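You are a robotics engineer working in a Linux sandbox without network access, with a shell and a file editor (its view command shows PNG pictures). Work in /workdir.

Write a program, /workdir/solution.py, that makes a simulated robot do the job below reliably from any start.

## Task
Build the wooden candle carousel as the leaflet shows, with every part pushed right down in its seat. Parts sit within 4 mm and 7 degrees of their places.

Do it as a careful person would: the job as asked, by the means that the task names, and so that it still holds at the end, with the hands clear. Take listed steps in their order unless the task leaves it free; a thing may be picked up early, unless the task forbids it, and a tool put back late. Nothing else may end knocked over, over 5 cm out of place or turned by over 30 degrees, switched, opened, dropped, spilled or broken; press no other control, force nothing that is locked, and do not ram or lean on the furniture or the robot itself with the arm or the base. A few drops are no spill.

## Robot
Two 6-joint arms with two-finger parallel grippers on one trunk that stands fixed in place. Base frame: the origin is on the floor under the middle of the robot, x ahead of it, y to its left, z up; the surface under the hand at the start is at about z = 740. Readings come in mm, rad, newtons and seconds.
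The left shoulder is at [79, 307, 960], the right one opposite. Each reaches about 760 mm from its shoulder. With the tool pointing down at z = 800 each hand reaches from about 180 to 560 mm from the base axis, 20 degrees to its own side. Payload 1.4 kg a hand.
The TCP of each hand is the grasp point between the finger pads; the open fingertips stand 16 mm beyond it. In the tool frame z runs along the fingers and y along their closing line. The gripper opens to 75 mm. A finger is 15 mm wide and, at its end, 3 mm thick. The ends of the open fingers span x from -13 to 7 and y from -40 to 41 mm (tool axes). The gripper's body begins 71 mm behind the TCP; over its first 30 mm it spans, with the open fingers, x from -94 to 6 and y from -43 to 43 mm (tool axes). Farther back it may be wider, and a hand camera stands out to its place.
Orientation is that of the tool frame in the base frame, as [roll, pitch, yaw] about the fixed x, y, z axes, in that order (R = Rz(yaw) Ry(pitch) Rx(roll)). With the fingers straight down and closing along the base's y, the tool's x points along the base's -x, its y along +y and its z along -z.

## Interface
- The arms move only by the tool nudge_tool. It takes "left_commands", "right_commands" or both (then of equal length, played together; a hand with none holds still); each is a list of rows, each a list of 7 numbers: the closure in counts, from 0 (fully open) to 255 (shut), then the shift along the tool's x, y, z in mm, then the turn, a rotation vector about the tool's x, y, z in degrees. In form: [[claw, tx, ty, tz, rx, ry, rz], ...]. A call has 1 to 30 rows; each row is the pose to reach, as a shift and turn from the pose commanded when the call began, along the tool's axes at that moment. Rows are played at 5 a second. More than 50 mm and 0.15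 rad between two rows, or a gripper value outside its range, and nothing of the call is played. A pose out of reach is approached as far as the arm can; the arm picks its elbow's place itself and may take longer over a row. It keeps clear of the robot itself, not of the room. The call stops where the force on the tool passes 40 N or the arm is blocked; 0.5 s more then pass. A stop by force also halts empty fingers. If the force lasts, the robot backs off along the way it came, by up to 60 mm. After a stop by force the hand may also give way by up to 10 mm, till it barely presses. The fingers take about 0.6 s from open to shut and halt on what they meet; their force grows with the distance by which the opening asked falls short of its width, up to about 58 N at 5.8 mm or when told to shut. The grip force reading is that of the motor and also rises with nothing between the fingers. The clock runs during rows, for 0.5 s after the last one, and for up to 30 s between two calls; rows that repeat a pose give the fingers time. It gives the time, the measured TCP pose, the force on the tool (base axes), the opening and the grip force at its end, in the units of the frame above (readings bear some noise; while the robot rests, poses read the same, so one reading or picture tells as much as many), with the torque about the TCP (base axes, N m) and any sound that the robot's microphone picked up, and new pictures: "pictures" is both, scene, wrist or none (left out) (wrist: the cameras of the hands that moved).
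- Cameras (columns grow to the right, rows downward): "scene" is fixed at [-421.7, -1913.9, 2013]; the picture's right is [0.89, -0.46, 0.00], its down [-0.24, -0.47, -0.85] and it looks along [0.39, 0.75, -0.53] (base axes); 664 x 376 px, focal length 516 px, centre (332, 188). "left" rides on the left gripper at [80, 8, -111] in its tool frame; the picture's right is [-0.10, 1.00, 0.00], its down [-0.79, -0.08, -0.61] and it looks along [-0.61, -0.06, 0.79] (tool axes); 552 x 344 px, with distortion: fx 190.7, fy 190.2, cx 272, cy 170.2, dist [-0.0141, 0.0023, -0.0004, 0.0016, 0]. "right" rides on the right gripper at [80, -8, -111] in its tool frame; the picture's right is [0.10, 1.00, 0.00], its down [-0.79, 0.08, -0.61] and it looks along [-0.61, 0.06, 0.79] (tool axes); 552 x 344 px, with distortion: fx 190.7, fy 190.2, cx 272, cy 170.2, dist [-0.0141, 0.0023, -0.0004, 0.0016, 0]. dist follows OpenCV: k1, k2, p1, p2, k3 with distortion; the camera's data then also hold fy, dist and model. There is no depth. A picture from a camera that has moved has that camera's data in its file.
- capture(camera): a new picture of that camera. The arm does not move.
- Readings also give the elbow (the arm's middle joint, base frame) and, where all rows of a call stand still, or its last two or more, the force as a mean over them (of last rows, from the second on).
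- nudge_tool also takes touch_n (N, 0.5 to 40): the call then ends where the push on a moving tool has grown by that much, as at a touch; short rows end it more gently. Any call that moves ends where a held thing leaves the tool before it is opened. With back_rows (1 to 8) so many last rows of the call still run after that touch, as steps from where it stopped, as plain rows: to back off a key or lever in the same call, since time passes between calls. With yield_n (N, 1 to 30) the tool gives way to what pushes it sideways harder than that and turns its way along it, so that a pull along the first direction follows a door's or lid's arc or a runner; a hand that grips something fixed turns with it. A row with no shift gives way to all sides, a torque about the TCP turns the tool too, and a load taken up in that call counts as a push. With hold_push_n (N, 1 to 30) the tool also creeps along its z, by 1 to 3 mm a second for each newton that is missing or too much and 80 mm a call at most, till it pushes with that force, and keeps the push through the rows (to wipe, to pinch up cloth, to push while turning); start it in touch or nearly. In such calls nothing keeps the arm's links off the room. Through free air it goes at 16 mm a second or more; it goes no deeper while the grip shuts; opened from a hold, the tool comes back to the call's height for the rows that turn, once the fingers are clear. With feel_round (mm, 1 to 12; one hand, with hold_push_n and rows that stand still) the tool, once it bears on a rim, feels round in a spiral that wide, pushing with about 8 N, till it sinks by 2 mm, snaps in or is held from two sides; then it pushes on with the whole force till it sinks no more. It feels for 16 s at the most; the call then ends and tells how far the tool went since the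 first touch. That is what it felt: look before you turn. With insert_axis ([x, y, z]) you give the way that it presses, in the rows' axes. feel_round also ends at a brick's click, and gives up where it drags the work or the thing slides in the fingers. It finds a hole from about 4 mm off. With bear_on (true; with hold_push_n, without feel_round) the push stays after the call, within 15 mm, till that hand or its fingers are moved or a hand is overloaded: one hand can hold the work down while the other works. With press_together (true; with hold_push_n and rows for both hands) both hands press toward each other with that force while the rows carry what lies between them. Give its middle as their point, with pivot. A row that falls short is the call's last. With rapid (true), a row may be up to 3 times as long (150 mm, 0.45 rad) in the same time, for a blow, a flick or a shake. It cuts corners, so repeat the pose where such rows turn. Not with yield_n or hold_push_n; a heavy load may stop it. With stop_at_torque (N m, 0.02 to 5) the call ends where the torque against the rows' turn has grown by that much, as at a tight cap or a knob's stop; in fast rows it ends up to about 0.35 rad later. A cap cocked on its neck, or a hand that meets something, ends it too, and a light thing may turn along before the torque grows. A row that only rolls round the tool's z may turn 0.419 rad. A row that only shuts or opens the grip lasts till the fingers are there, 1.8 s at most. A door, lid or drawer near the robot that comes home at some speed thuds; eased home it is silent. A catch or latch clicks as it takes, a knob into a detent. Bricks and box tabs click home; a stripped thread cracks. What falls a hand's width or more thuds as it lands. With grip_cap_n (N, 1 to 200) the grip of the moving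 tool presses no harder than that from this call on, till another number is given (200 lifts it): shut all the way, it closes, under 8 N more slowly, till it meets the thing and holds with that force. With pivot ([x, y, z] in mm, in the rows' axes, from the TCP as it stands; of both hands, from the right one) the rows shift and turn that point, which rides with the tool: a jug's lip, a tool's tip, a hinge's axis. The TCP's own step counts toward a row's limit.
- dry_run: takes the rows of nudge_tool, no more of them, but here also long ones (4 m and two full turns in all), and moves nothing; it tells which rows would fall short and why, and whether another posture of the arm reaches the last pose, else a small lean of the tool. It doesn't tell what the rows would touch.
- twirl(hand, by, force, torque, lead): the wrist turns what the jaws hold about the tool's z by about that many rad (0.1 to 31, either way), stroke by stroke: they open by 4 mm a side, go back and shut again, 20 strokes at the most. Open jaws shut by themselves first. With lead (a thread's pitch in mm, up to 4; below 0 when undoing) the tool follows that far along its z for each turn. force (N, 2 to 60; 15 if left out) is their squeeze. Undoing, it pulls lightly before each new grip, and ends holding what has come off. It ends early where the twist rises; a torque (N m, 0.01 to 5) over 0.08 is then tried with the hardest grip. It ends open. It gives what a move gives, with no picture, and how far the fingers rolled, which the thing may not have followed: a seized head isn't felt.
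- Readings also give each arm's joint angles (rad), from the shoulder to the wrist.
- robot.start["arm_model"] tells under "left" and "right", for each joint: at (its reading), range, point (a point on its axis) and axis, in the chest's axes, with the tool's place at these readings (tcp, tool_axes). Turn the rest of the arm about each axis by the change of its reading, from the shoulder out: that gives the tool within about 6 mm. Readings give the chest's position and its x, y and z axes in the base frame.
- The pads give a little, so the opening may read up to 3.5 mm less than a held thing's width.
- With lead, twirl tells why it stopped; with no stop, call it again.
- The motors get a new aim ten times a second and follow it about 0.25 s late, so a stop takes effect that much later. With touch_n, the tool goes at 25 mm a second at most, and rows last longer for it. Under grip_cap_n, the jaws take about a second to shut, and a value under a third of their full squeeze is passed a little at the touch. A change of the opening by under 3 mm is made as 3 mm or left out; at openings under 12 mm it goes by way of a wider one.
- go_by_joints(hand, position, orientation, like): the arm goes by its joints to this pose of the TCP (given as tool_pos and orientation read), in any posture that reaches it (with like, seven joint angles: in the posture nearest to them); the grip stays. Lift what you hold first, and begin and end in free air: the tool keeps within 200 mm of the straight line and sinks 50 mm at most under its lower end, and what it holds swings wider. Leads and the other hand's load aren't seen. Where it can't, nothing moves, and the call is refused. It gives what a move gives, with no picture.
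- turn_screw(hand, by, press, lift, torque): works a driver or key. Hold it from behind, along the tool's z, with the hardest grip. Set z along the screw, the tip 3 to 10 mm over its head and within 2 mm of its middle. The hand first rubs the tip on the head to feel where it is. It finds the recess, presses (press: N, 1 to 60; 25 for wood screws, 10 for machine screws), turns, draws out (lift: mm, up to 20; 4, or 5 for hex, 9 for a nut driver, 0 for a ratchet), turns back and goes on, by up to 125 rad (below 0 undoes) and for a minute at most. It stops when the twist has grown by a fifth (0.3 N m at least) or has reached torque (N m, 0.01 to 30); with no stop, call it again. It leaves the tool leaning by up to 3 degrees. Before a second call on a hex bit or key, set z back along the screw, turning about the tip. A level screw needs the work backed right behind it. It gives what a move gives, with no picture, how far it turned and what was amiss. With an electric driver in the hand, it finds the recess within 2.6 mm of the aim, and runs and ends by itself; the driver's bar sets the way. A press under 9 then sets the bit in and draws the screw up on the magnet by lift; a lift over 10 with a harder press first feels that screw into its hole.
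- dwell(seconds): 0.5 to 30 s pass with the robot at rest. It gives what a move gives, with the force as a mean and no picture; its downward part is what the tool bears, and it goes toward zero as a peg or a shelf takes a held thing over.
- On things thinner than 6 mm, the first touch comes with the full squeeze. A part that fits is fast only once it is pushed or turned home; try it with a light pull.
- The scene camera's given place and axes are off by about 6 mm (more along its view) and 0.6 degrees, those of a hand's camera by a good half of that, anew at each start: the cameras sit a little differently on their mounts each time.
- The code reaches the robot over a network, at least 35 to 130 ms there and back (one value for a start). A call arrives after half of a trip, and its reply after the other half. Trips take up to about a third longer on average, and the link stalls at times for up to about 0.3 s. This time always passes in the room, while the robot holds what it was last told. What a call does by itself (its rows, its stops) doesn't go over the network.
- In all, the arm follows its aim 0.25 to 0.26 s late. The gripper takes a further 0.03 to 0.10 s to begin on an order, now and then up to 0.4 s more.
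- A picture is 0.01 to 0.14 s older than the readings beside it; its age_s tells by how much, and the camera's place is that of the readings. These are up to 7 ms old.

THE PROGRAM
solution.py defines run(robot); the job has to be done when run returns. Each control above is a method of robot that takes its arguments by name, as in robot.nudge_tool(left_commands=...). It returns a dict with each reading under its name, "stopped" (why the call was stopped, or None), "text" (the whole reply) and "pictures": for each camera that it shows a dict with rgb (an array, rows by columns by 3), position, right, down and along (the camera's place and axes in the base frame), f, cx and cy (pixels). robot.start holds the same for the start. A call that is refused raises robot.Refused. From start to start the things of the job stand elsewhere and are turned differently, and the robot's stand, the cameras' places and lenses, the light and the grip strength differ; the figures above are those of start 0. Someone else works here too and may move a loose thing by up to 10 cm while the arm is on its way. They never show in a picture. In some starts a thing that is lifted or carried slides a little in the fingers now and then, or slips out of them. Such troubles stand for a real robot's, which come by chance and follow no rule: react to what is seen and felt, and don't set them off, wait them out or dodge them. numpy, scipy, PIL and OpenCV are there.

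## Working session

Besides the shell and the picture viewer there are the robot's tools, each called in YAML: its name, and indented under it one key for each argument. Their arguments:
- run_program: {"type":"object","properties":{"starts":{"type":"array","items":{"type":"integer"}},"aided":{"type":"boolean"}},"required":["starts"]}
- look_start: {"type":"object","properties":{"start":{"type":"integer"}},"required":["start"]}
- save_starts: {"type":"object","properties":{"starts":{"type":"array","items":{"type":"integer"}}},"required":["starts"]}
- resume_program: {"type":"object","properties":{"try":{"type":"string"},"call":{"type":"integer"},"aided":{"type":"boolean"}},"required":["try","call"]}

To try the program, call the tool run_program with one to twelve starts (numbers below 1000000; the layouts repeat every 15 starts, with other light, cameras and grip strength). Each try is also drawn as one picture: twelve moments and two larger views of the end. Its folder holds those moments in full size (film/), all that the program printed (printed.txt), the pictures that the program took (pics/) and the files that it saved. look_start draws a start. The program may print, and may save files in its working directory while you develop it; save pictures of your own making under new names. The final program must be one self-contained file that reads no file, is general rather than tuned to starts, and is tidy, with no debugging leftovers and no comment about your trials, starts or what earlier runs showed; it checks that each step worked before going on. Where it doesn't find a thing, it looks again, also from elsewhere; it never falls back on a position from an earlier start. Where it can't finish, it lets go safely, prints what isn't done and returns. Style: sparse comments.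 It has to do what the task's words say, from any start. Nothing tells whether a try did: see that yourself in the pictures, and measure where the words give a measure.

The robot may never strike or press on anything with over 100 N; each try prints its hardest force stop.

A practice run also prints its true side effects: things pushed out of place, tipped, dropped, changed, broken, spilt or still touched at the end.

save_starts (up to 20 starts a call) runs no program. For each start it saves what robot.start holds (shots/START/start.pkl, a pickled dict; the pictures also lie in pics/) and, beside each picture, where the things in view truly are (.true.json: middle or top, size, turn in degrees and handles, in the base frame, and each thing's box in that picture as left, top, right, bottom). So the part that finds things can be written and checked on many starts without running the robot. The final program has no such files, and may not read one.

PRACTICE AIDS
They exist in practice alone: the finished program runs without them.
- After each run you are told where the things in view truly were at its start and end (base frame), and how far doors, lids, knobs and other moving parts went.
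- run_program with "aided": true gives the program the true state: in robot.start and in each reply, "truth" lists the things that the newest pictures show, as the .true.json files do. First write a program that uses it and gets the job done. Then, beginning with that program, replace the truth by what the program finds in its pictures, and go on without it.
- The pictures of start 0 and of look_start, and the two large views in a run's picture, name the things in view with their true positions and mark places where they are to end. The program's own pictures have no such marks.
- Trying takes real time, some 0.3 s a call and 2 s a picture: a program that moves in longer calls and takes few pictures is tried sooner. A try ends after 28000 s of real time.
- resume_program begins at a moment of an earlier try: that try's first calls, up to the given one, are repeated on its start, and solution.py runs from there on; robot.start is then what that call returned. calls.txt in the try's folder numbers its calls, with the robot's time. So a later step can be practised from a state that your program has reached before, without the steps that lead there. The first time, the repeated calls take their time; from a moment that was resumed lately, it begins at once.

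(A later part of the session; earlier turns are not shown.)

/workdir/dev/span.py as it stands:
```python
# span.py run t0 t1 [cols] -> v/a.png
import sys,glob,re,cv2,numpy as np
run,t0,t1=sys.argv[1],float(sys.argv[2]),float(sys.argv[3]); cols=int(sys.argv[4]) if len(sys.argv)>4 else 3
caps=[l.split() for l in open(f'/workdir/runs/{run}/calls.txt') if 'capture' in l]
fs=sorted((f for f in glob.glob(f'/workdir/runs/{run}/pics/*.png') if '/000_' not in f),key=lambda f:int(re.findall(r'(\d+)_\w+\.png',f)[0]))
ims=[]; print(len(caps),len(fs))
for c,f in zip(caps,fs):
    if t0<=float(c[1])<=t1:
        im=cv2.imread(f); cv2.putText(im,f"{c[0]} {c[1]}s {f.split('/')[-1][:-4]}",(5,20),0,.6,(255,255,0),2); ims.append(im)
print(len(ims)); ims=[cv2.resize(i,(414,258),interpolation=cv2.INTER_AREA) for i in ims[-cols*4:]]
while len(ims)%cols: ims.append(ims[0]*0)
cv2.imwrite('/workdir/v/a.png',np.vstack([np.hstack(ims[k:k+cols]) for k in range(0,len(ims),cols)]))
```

View /workdir/v/a133.png

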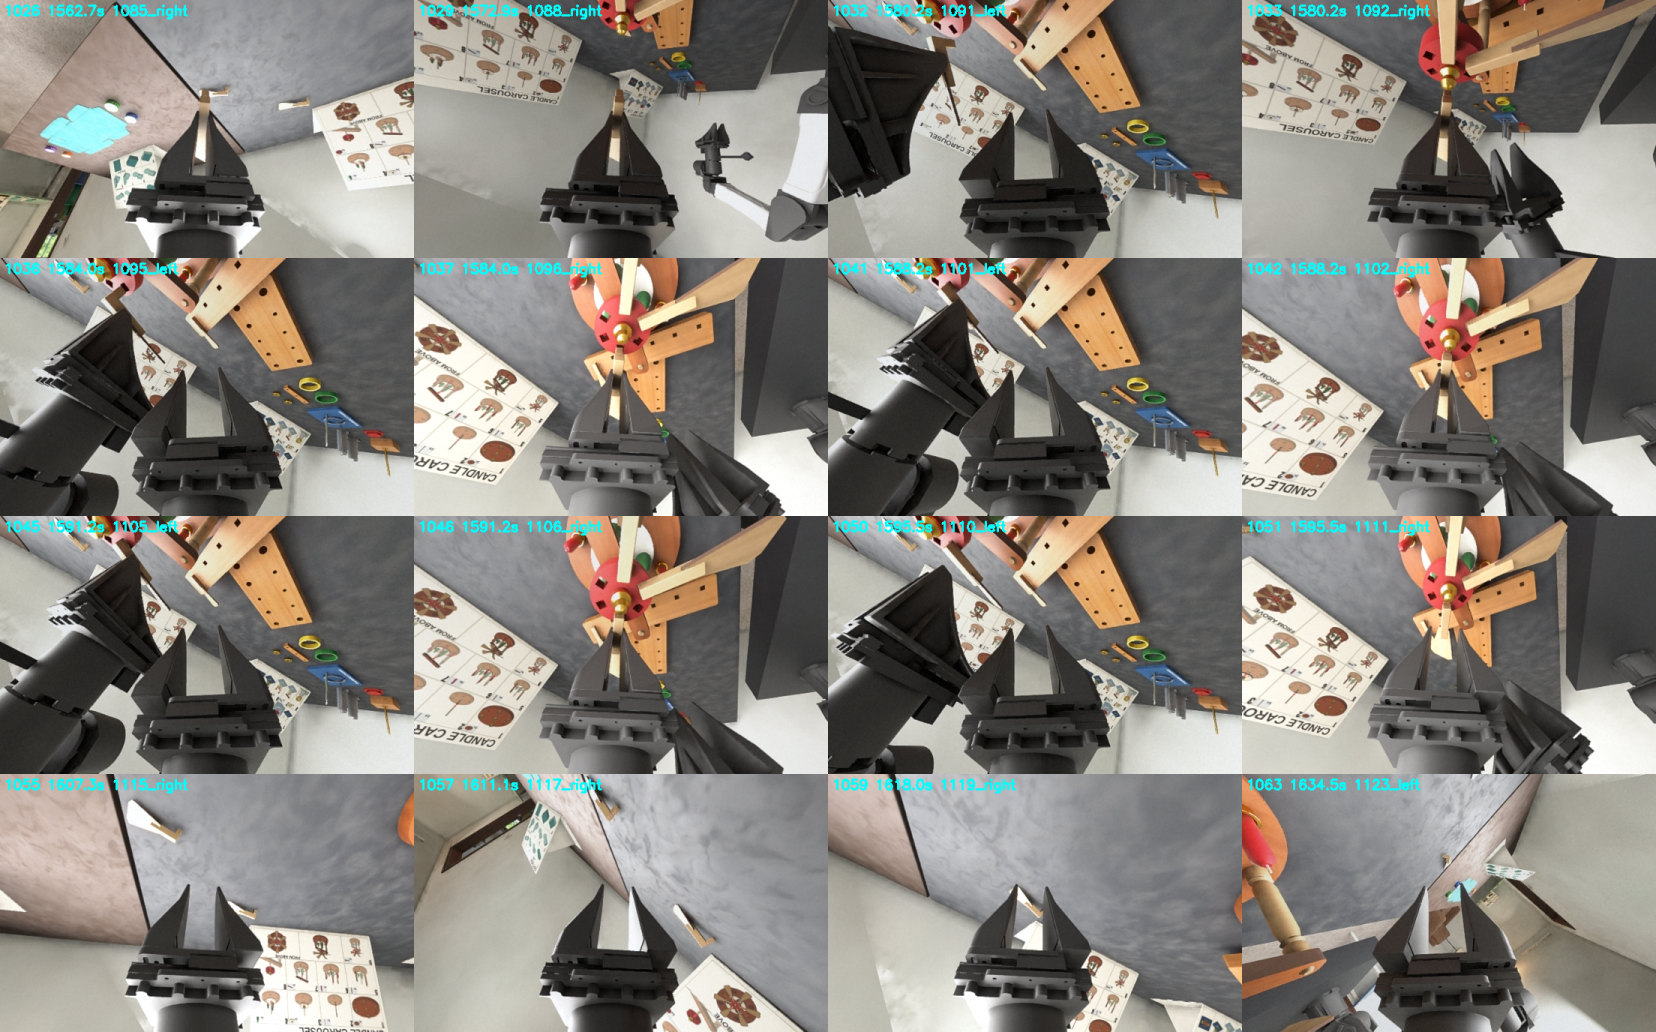

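```bash
cd /workdir; export OMP_NUM_THREADS=1 OPENBLAS_NUM_THREADS=1; python3 dev/span.py 043_start133 1330 1500 7; cp v/a.png v/a133.png; grep -v nudge_tool$ runs/043_start133/calls.txt | grep -v capture | tail -30 | cut -c1-200; ls runs/043_start133/
```

```text
442 442
41
1365 2174.4 s go_by_joints
1366 2175.1 s go_by_joints
1370 2183.8 s go_by_joints
1371 2184.5 s go_by_joints
1376 2192.5 s go_by_joints
1377 2193.3 s go_by_joints
1411 2271.0 s go_by_joints
1412 2271.7 s go_by_joints
1416 2278.2 s go_by_joints
1417 2278.9 s go_by_joints
1423 2293.5 s go_by_joints
1424 2294.2 s go_by_joints
1431 2310.5 s go_by_joints
1432 2311.3 s go_by_joints
1437 2317.5 s go_by_joints
1438 2318.3 s go_by_joints
1441 2321.0 s go_by_joints
1442 2321.7 s go_by_joints
1446 2329.7 s go_by_joints
1447 2330.5 s go_by_joints
1451 2338.7 s go_by_joints
1452 2339.4 s go_by_joints
1459 2352.9 s go_by_joints
1460 2353.7 s go_by_joints
1497 2435.4 s go_by_joints
1498 2436.1 s go_by_joints
1506 2461.9 s go_by_joints
1507 2462.7 s go_by_joints
1512 2477.0 s go_by_joints
1513 2477.7 s go_by_joints
calls.txt
film
film.png
pics
printed.txt
solution.py
```

View /workdir/runs/043_start133/film.png

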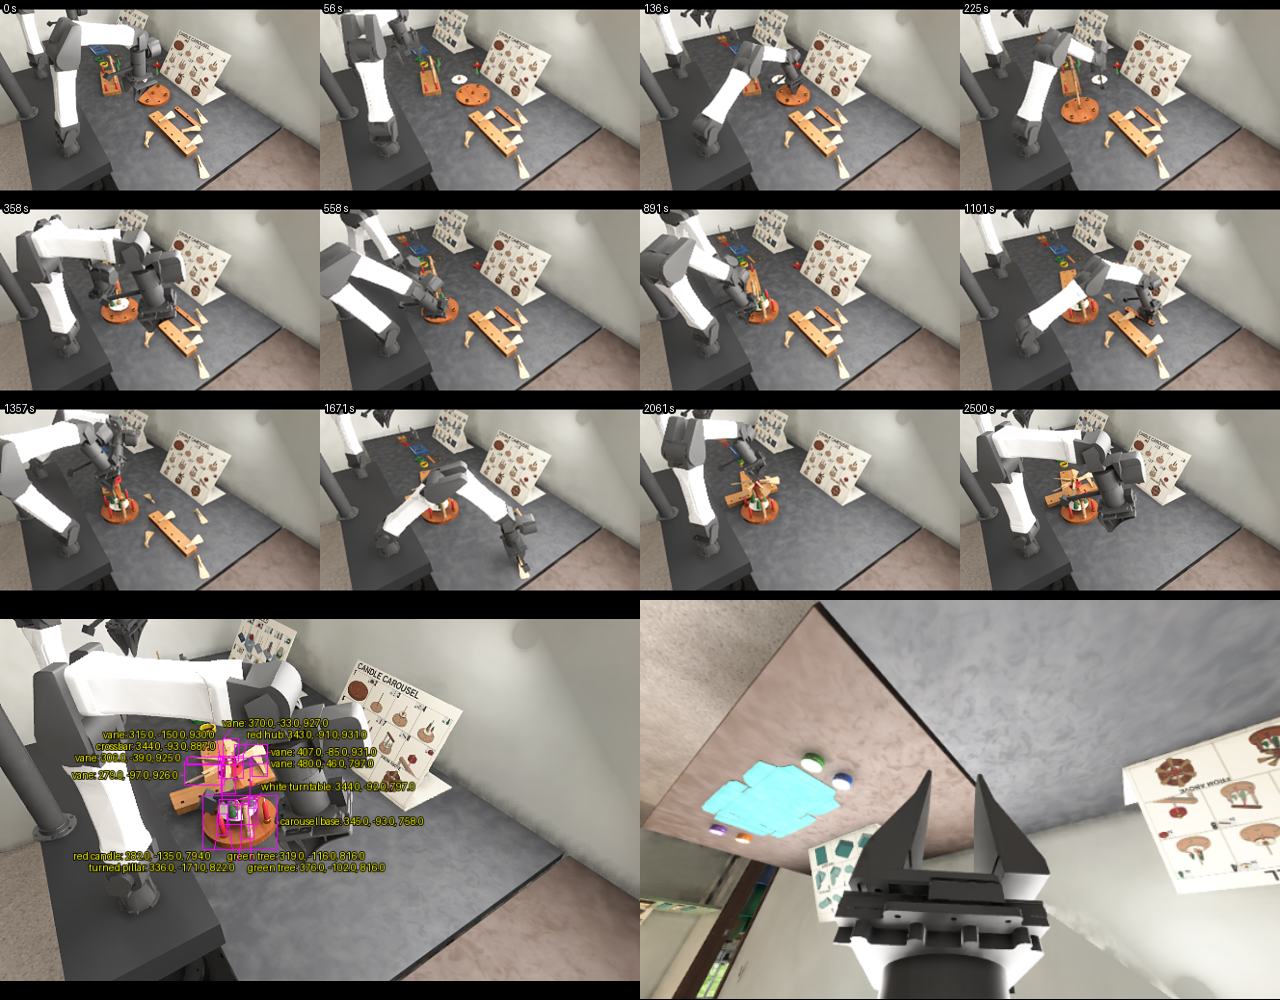

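View /workdir/v/a113.png

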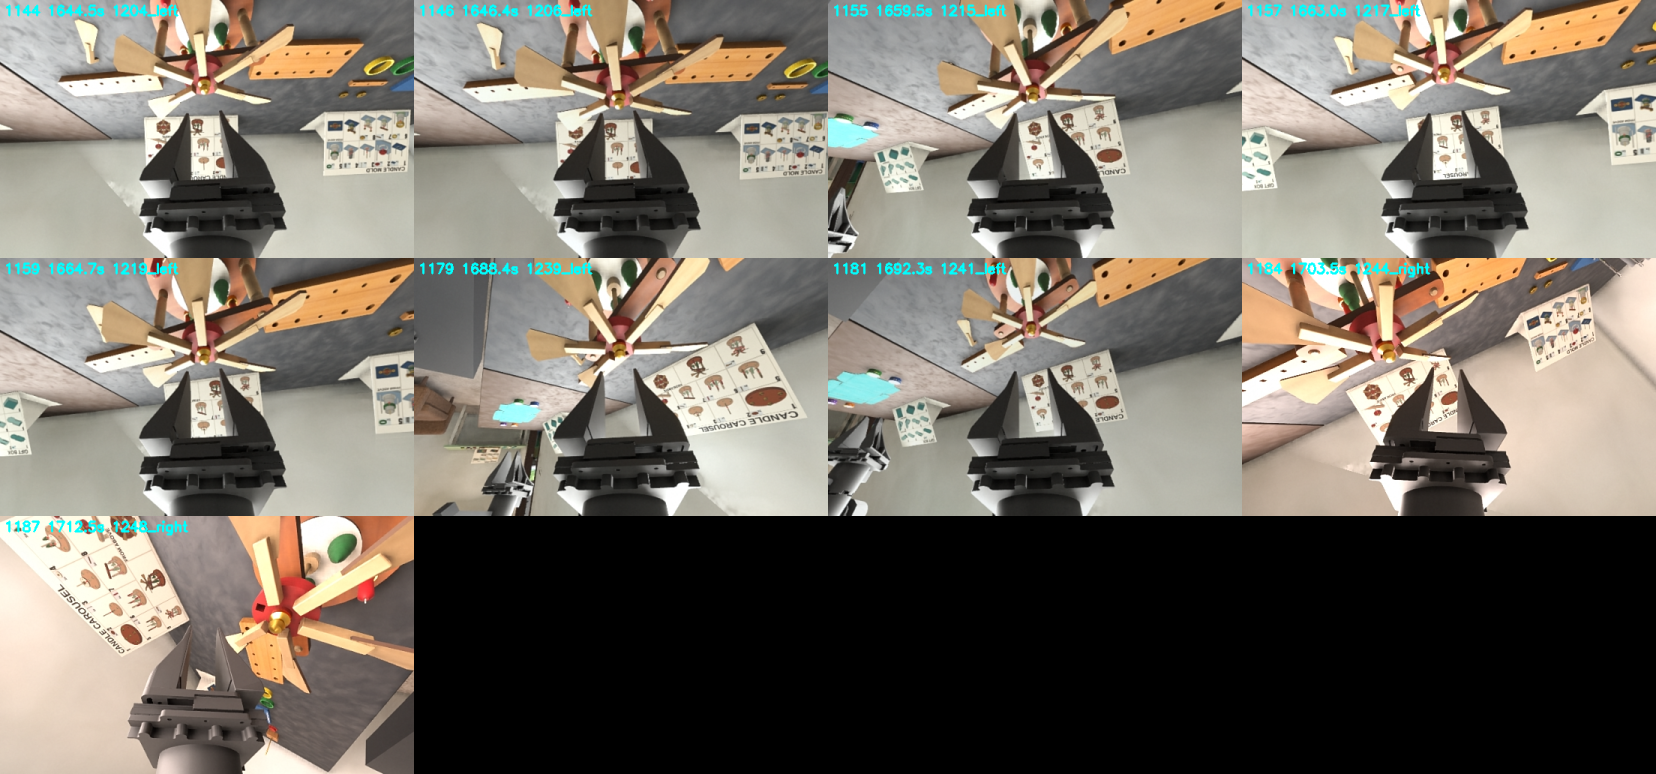

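View /workdir/v/a133.png

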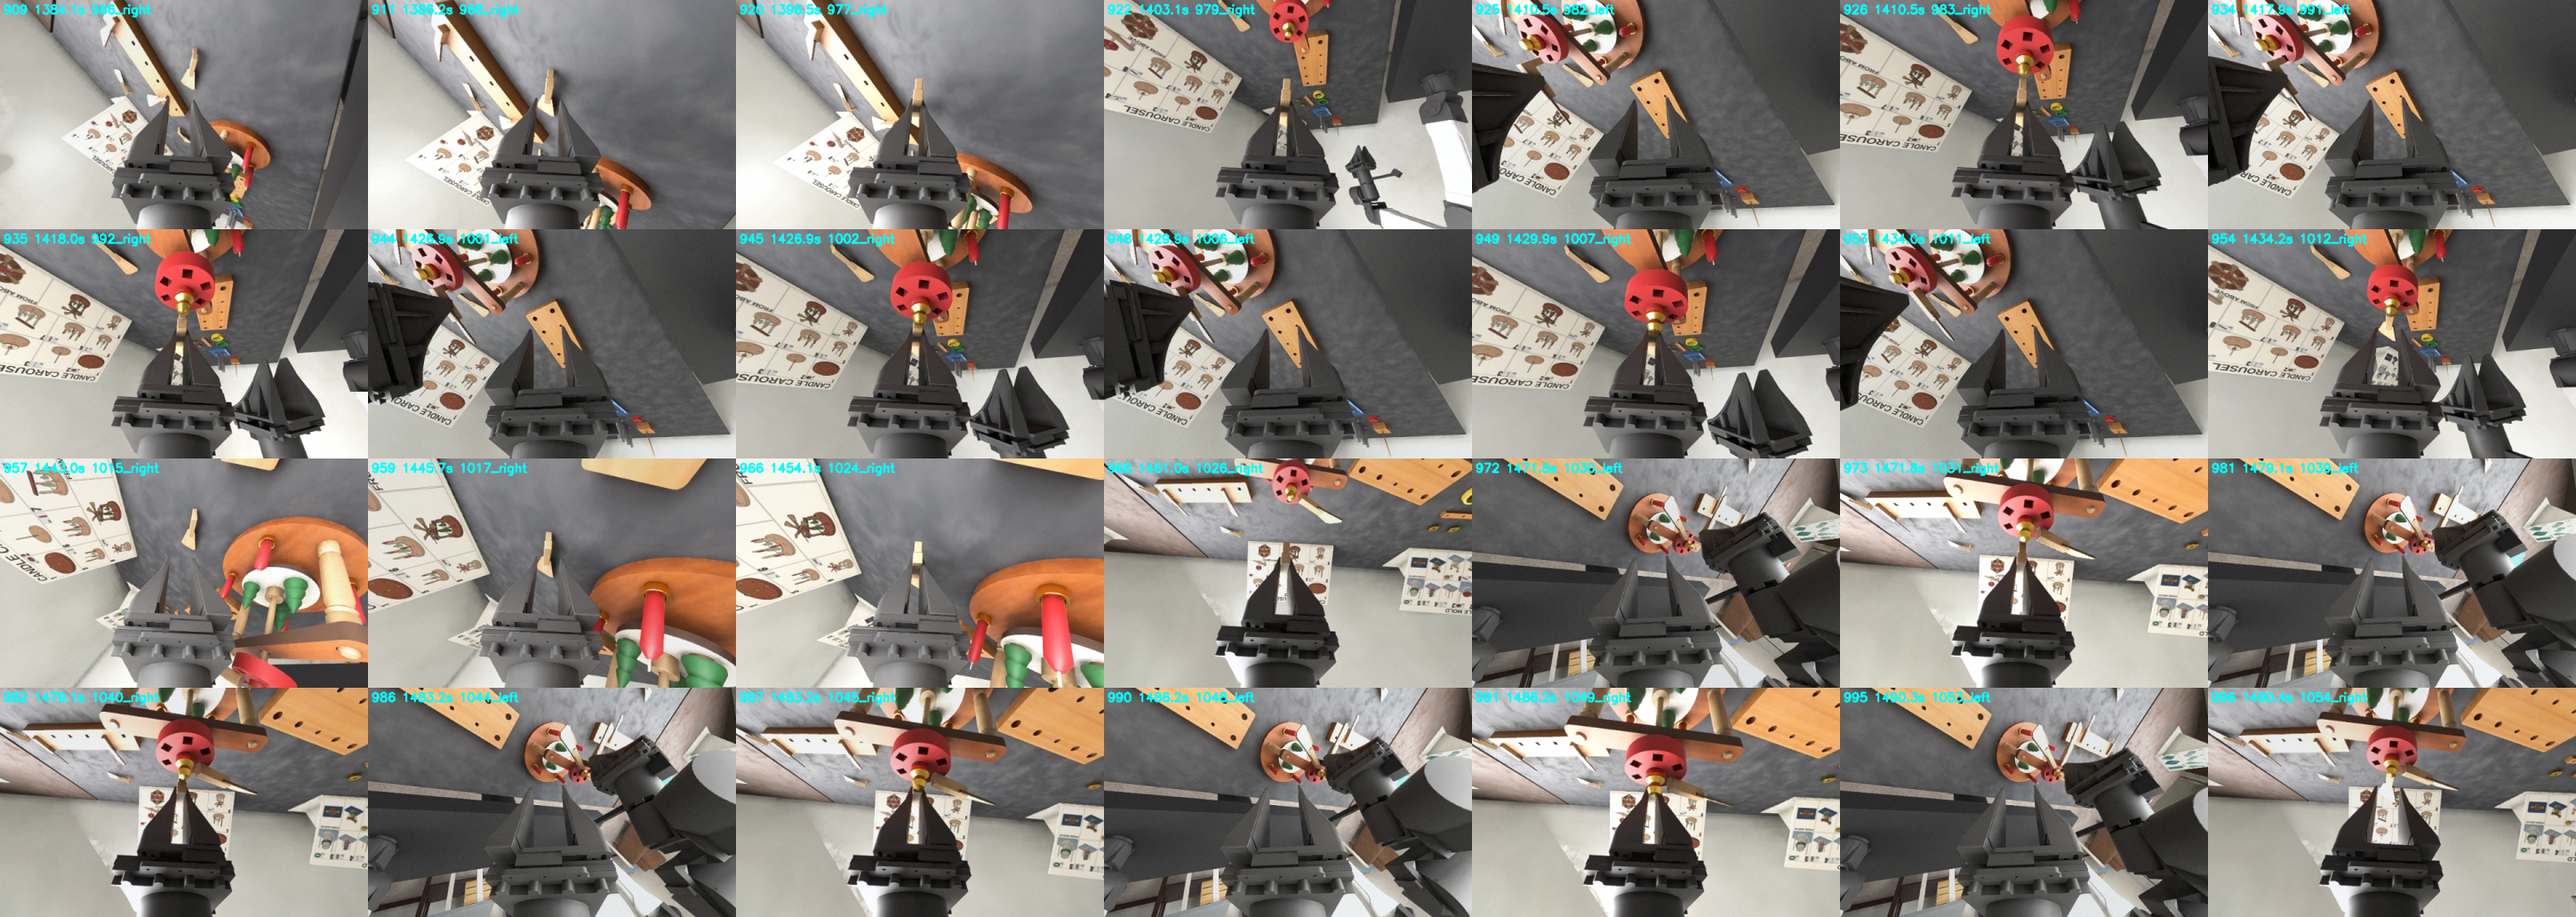

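```bash
cd /workdir; cat src/64_move.py; grep -n "BACK\b.*=\|^RISE\|^def opening_for" -A3 src/*.py | head -40
```

```text
# ---------------------------------------------------------------- moving about

VANTAGES = (55, 45), (20, 65), (80, 15), (0, 45), (45, 0), (15, 15), (0, 0)


class Trouble(Exception):
    """Something isn't as planned, and the step has to be planned anew."""


class Caught(Trouble):
    """What a hand holds can't be drawn out of its seat."""


class Mover:
    """Moves one arm at a time between the things."""

    def __init__(self, arms, world):
        self.arms, self.world = arms, world

    def held(self, arm):
        return next((t for t in self.world.things if t.holder is arm), None)

    def has_lost(self, arm):
        thing = self.held(arm)
        return thing is not None and arm.opening < max(0.5 * thing.width - 1, 1)

    def rooms(self, but=()):
        return [Room(self.world, arm, but) for arm in self.arms]

    def room(self, arm):
        return Room(self.world, arm, spacing=5, postures=[arm.other.q])

    def go(self, arm, q):
        room, held = self.room(arm), self.held(arm)
        if room.gaps(q[None], arm.opening, held)[0] < -2:
            raise Trouble("something is in the way")
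        way = room.way(arm.q, q, arm.opening, held, 24) or room.way(arm.q, q, arm.opening, held, 10)
        if way is None:
            raise Trouble("no free way")
        rows = [arm.q] + [q for leg in itertools.pairwise(way) for q in [*arm.path(leg, 32), leg[1]]][:-1]
        gaps = ndimage.minimum_filter1d(room.gaps(np.array(rows), arm.opening, held), 3)
        arm.move([q for (a, b), gap in zip(itertools.pairwise(rows), gaps) for q in np.linspace(a, b, 2 + (gap < 23) + (gap < 13))[1:]])

    def park(self, arm):
        if not is_parked(arm):
            self.go(arm, parked(arm))

    def travel(self, arm, T):
        q, slack = arm.solve(T, 2)
        if slack < 0.003:
            raise Trouble("out of reach")
        try:
            self.park(arm.other)
        except Trouble:
            self.park(arm)
            self.park(arm.other)
        self.go(arm, q)

    def vantage(self, arm, T, opening):
        """A free pose behind and above T."""
        poses = np.array([[shifted(T @ pose([0, 0, -back * t]), UP * up * t) for t in (1, 0.6, 0.3)] for back, up in VANTAGES])
        Q, slack = arm.solve(poses)
        room, held = Room(self.world, arm, spacing=5), self.held(arm)
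        gaps = np.minimum(room.gaps(Q[:, 0], arm.opening, held), 8 + room.gaps(Q.reshape(-1, 6), opening, held).reshape(-1, 3).min(1))
        return poses[np.argmax(np.minimum(gaps, 15) - 99 * (slack[:, :1] < [0.01, 0.05]).sum(1)), 0]

    def viewpoint(self, arm, point, bearing, floor):
        """A free pose, no lower than floor, from which the hand's camera sees the point past the fingers."""
        n = 8000
        heading = np.arctan2(*(point - arm.points[0])[1::-1]) + bearing + RANDOM.normal(0, 0.3, n)
        slope, distance = RANDOM.uniform(0.5, 1.4, n), RANDOM.uniform(170, 480, n)
        T = (aimed(heading + RANDOM.normal(0, 0.35, n), RANDOM.uniform(-0.4, 1.1, n))
             @ turn(EX, RANDOM.normal(0, 0.3, n)) @ turn(UP, RANDOM.normal(0, 0.4, n)))
        ray = np.c_[np.cos(heading) * np.cos(slope), np.sin(heading) * np.cos(slope), -np.sin(slope)]
        T[:, :3, 3] = point - ray * distance[:, None] - T[:, :3, :3] @ arm.mount()[:3, 3]
        x, y, z = apply(inv(T @ arm.mount()), point).T
        Q, slack = arm.solve(T)
        good = (abs(x) < 0.7 * z) & (abs(y + 0.38 * z) < 0.14 * z) & (slack > 0.12) & (T[:, 2, 3] > floor) & (T[:, 2, 3] < 1150)
        k = cheapest(np.where(good, distance / 100 + 2 * abs(slope - 1), np.inf), 40, 0.1)
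        k = k[Room(self.world, arm, spacing=5).gaps(Q[k], arm.opening, self.held(arm)) > 20] if len(k) else k
        return T[k[0]] if len(k) else None

    def post_lookout(self, worker, poses, sights, screens):
        """Brings the other hand's camera to where it sees these points from the side, while the worker is in these poses."""
        arm, point, n = worker.other, sights.mean(0), 12000
        heading = np.arctan2(*(point - arm.points[0])[1::-1]) + RANDOM.uniform(-1.3, 1.3, n)
        slope, distance = RANDOM.uniform(0.2, 1, n), RANDOM.uniform(170, 480, n)
        rays = aimed(heading, np.pi / 2 - slope)
        in_picture = turn(EY, RANDOM.normal(0, 0.3, n)) @ turn(EX, RANDOM.uniform(-0.62, -0.2, n))
        T = pose(point - rays[:, :3, 2] * distance[:, None]) @ rays @ turn(UP, RANDOM.normal(np.pi / 2, 0.7, n)) @ in_picture
        x, y, z = np.moveaxis(apply(inv(T), sights), -1, 0)
        across = unit((point - (poses[0] @ worker.mount())[:3, 3]) * [1, 1, 0])
        cost = distance / 70 + 2 * abs(slope - 0.6) + 5 * (np.c_[np.cos(heading), np.sin(heading)] @ across[:2]) ** 2
        cost += 4 * ((abs(x) > 1.1 * z) | (y < -0.8 * z) | (y > -0.1 * z)).mean(1)
        eyes, T = T[:, :3, 3], T @ inv(arm.mount())
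        Q, slack = arm.ik(T)
        cost += penalty(slack, 0.1, 0.2) + np.where((T[:, 2, 3] < 1170) & (T[:, 0, 3] > 190), 0, np.inf)
        room, free = Room(self.world, arm, spacing=5, postures=[worker.q, *worker.solve(poses)[0]]), []
        for k in np.array_split(cheapest(cost, 4000, 0.8), 10):
            if len(free) < 30 and len(k):
                k = k[room.links(Q[k]) > 15]
                Q[k], slack = arm.solve(T[k])
                cost[k] += penalty(room.gaps(Q[k], arm.opening), 15, 28) + penalty(slack, 0.05, 0.1)
                free += list(k[np.isfinite(cost[k])])
        screens = screens + hand_bodies(poses[0], worker.opening)
        free = sorted(sorted(free, key=cost.take)[:50], key=lambda k: cost[k] + 8 * hides(screens, eyes[k], sights, 2).mean())
        #D note("  lookout", np.isfinite(cost).sum(), len(free), *[f"c{cost[k]:.1f} hid {hides(screens, eyes[k], sights, 2).mean():.1f} d{distance[k]:.0f} el{slope[k] / DEG:.0f} az{wrap(heading[k] - np.arctan2(*across[1::-1])) / DEG:.0f}" for k in free[:1]])
        for k in free[:4]:
            with contextlib.suppress(Trouble):
                return self.go(arm, Q[k])

    def get_clear(self, arm):
        """Draws what the hand holds out of any seat, then moves the hand a little, the way that leaves it most room."""
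        room, held = self.room(arm), self.held(arm)
        if held:
            Q, slack = arm.solve(shifted(arm.place, np.outer(np.arange(0, 180, 6), UP)), 2)
            free = (room.load(held.part, arm.hand(Q) @ held.local) > 0.5).argmax()
            if free and slack[:free + 1].min() > -0.04:
                arm.move(list(Q[1:free + 1].clip(arm.low, arm.high)))
            elif free and room.load(held.part, shifted(held.place, 6 * np.array([EX, -EX, EY, -EY]))).max() < -1:
                raise Caught("the thing is caught in its seat")
        if room.gaps(arm.q[None], arm.opening, held)[0] < (5 if held else 12):
            back = -arm.place[:3, 2]
            ways = [arm.solve(shifted(arm.place, np.outer([4, 10, 20, 35], d))) for d in (UP, unit(UP + back), back)]
            merit = [room.gaps(Q, arm.opening, held).clip(max=12).sum() - 999 * (slack.min() < 0.01) for Q, slack in ways]
            if max(merit) > -500:
                arm.move(list(ways[np.argmax(merit)][0]))
src/15_parts.py:64:ON_BLADE, ON_SIDE, ON_BACK = np.array([(-0.213, -0.489, 0.846), (0.139, -0.988, 0.069), (0, 0.27, -0.96)])
src/15_parts.py-65-REVERSED = {part: pose(UP * z) @ turn(EX, np.pi)
src/15_parts.py-66-            for part, z in ((VANE, 13.7), (HUB, 14.7), (TURNTABLE, 8.5), (PILLAR, 150), (CANDLE, 65), (SPINDLE, 189))}
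src/15_parts.py-67-LYING = {TREE: (1, 0, -0.14), CANDLE: EX, PILLAR: EX, SPINDLE: (1, 0, 0.035)}
--
src/50_grasps.py:4:BACK = pose([0, 0, -35])
src/50_grasps.py:5:RISE = 32
src/50_grasps.py-6-ALL_ROUND = np.arange(0, 360, 7.5)
src/50_grasps.py-7-
src/50_grasps.py-8-
--
src/50_grasps.py:76:def opening_for(width):
src/50_grasps.py-77-    return np.minimum(width + 18, OPEN)
src/50_grasps.py-78-
src/50_grasps.py-79-
```

```bash
cd /workdir; export OMP_NUM_THREADS=1 OPENBLAS_NUM_THREADS=1; python3 dev/span.py 043_start133 1491 1560 3; cp v/a.png v/a133.png; grep -E " 1(49[0-9]|5[0-5][0-9])\.[0-9]" runs/043_start133/calls.txt | tr '\n' ';' | sed 's/nudge_tool/n/g'; python3 dev/span.py 043_start128 1660 1760 3; cp v/a.png v/a128.png
```

```text
442 442
7
994 1490.3 s n;995 1490.3 s capture;996 1490.4 s capture;997 1497.7 s n;998 1498.8 s n;999 1503.1 s n;1000 1503.2 s capture;1001 1505.0 s n;1002 1505.1 s capture;1003 1506.5 s n;1004 1507.9 s n;1005 1509.8 s n;1006 1511.4 s n;1007 1511.5 s capture;1008 1513.4 s n;1009 1515.0 s n;1010 1521.7 s n;1011 1523.1 s n;1012 1523.8 s go_by_joints;1013 1525.0 s n;1014 1525.0 s capture;1015 1530.6 s n;1016 1530.6 s capture;1017 1537.0 s n;1018 1537.0 s capture;1019 1550.4 s n;1020 1556.3 s n;1021 1557.0 s go_by_joints;1022 1558.2 s n;1023 1558.2 s capture;554 554
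10
```

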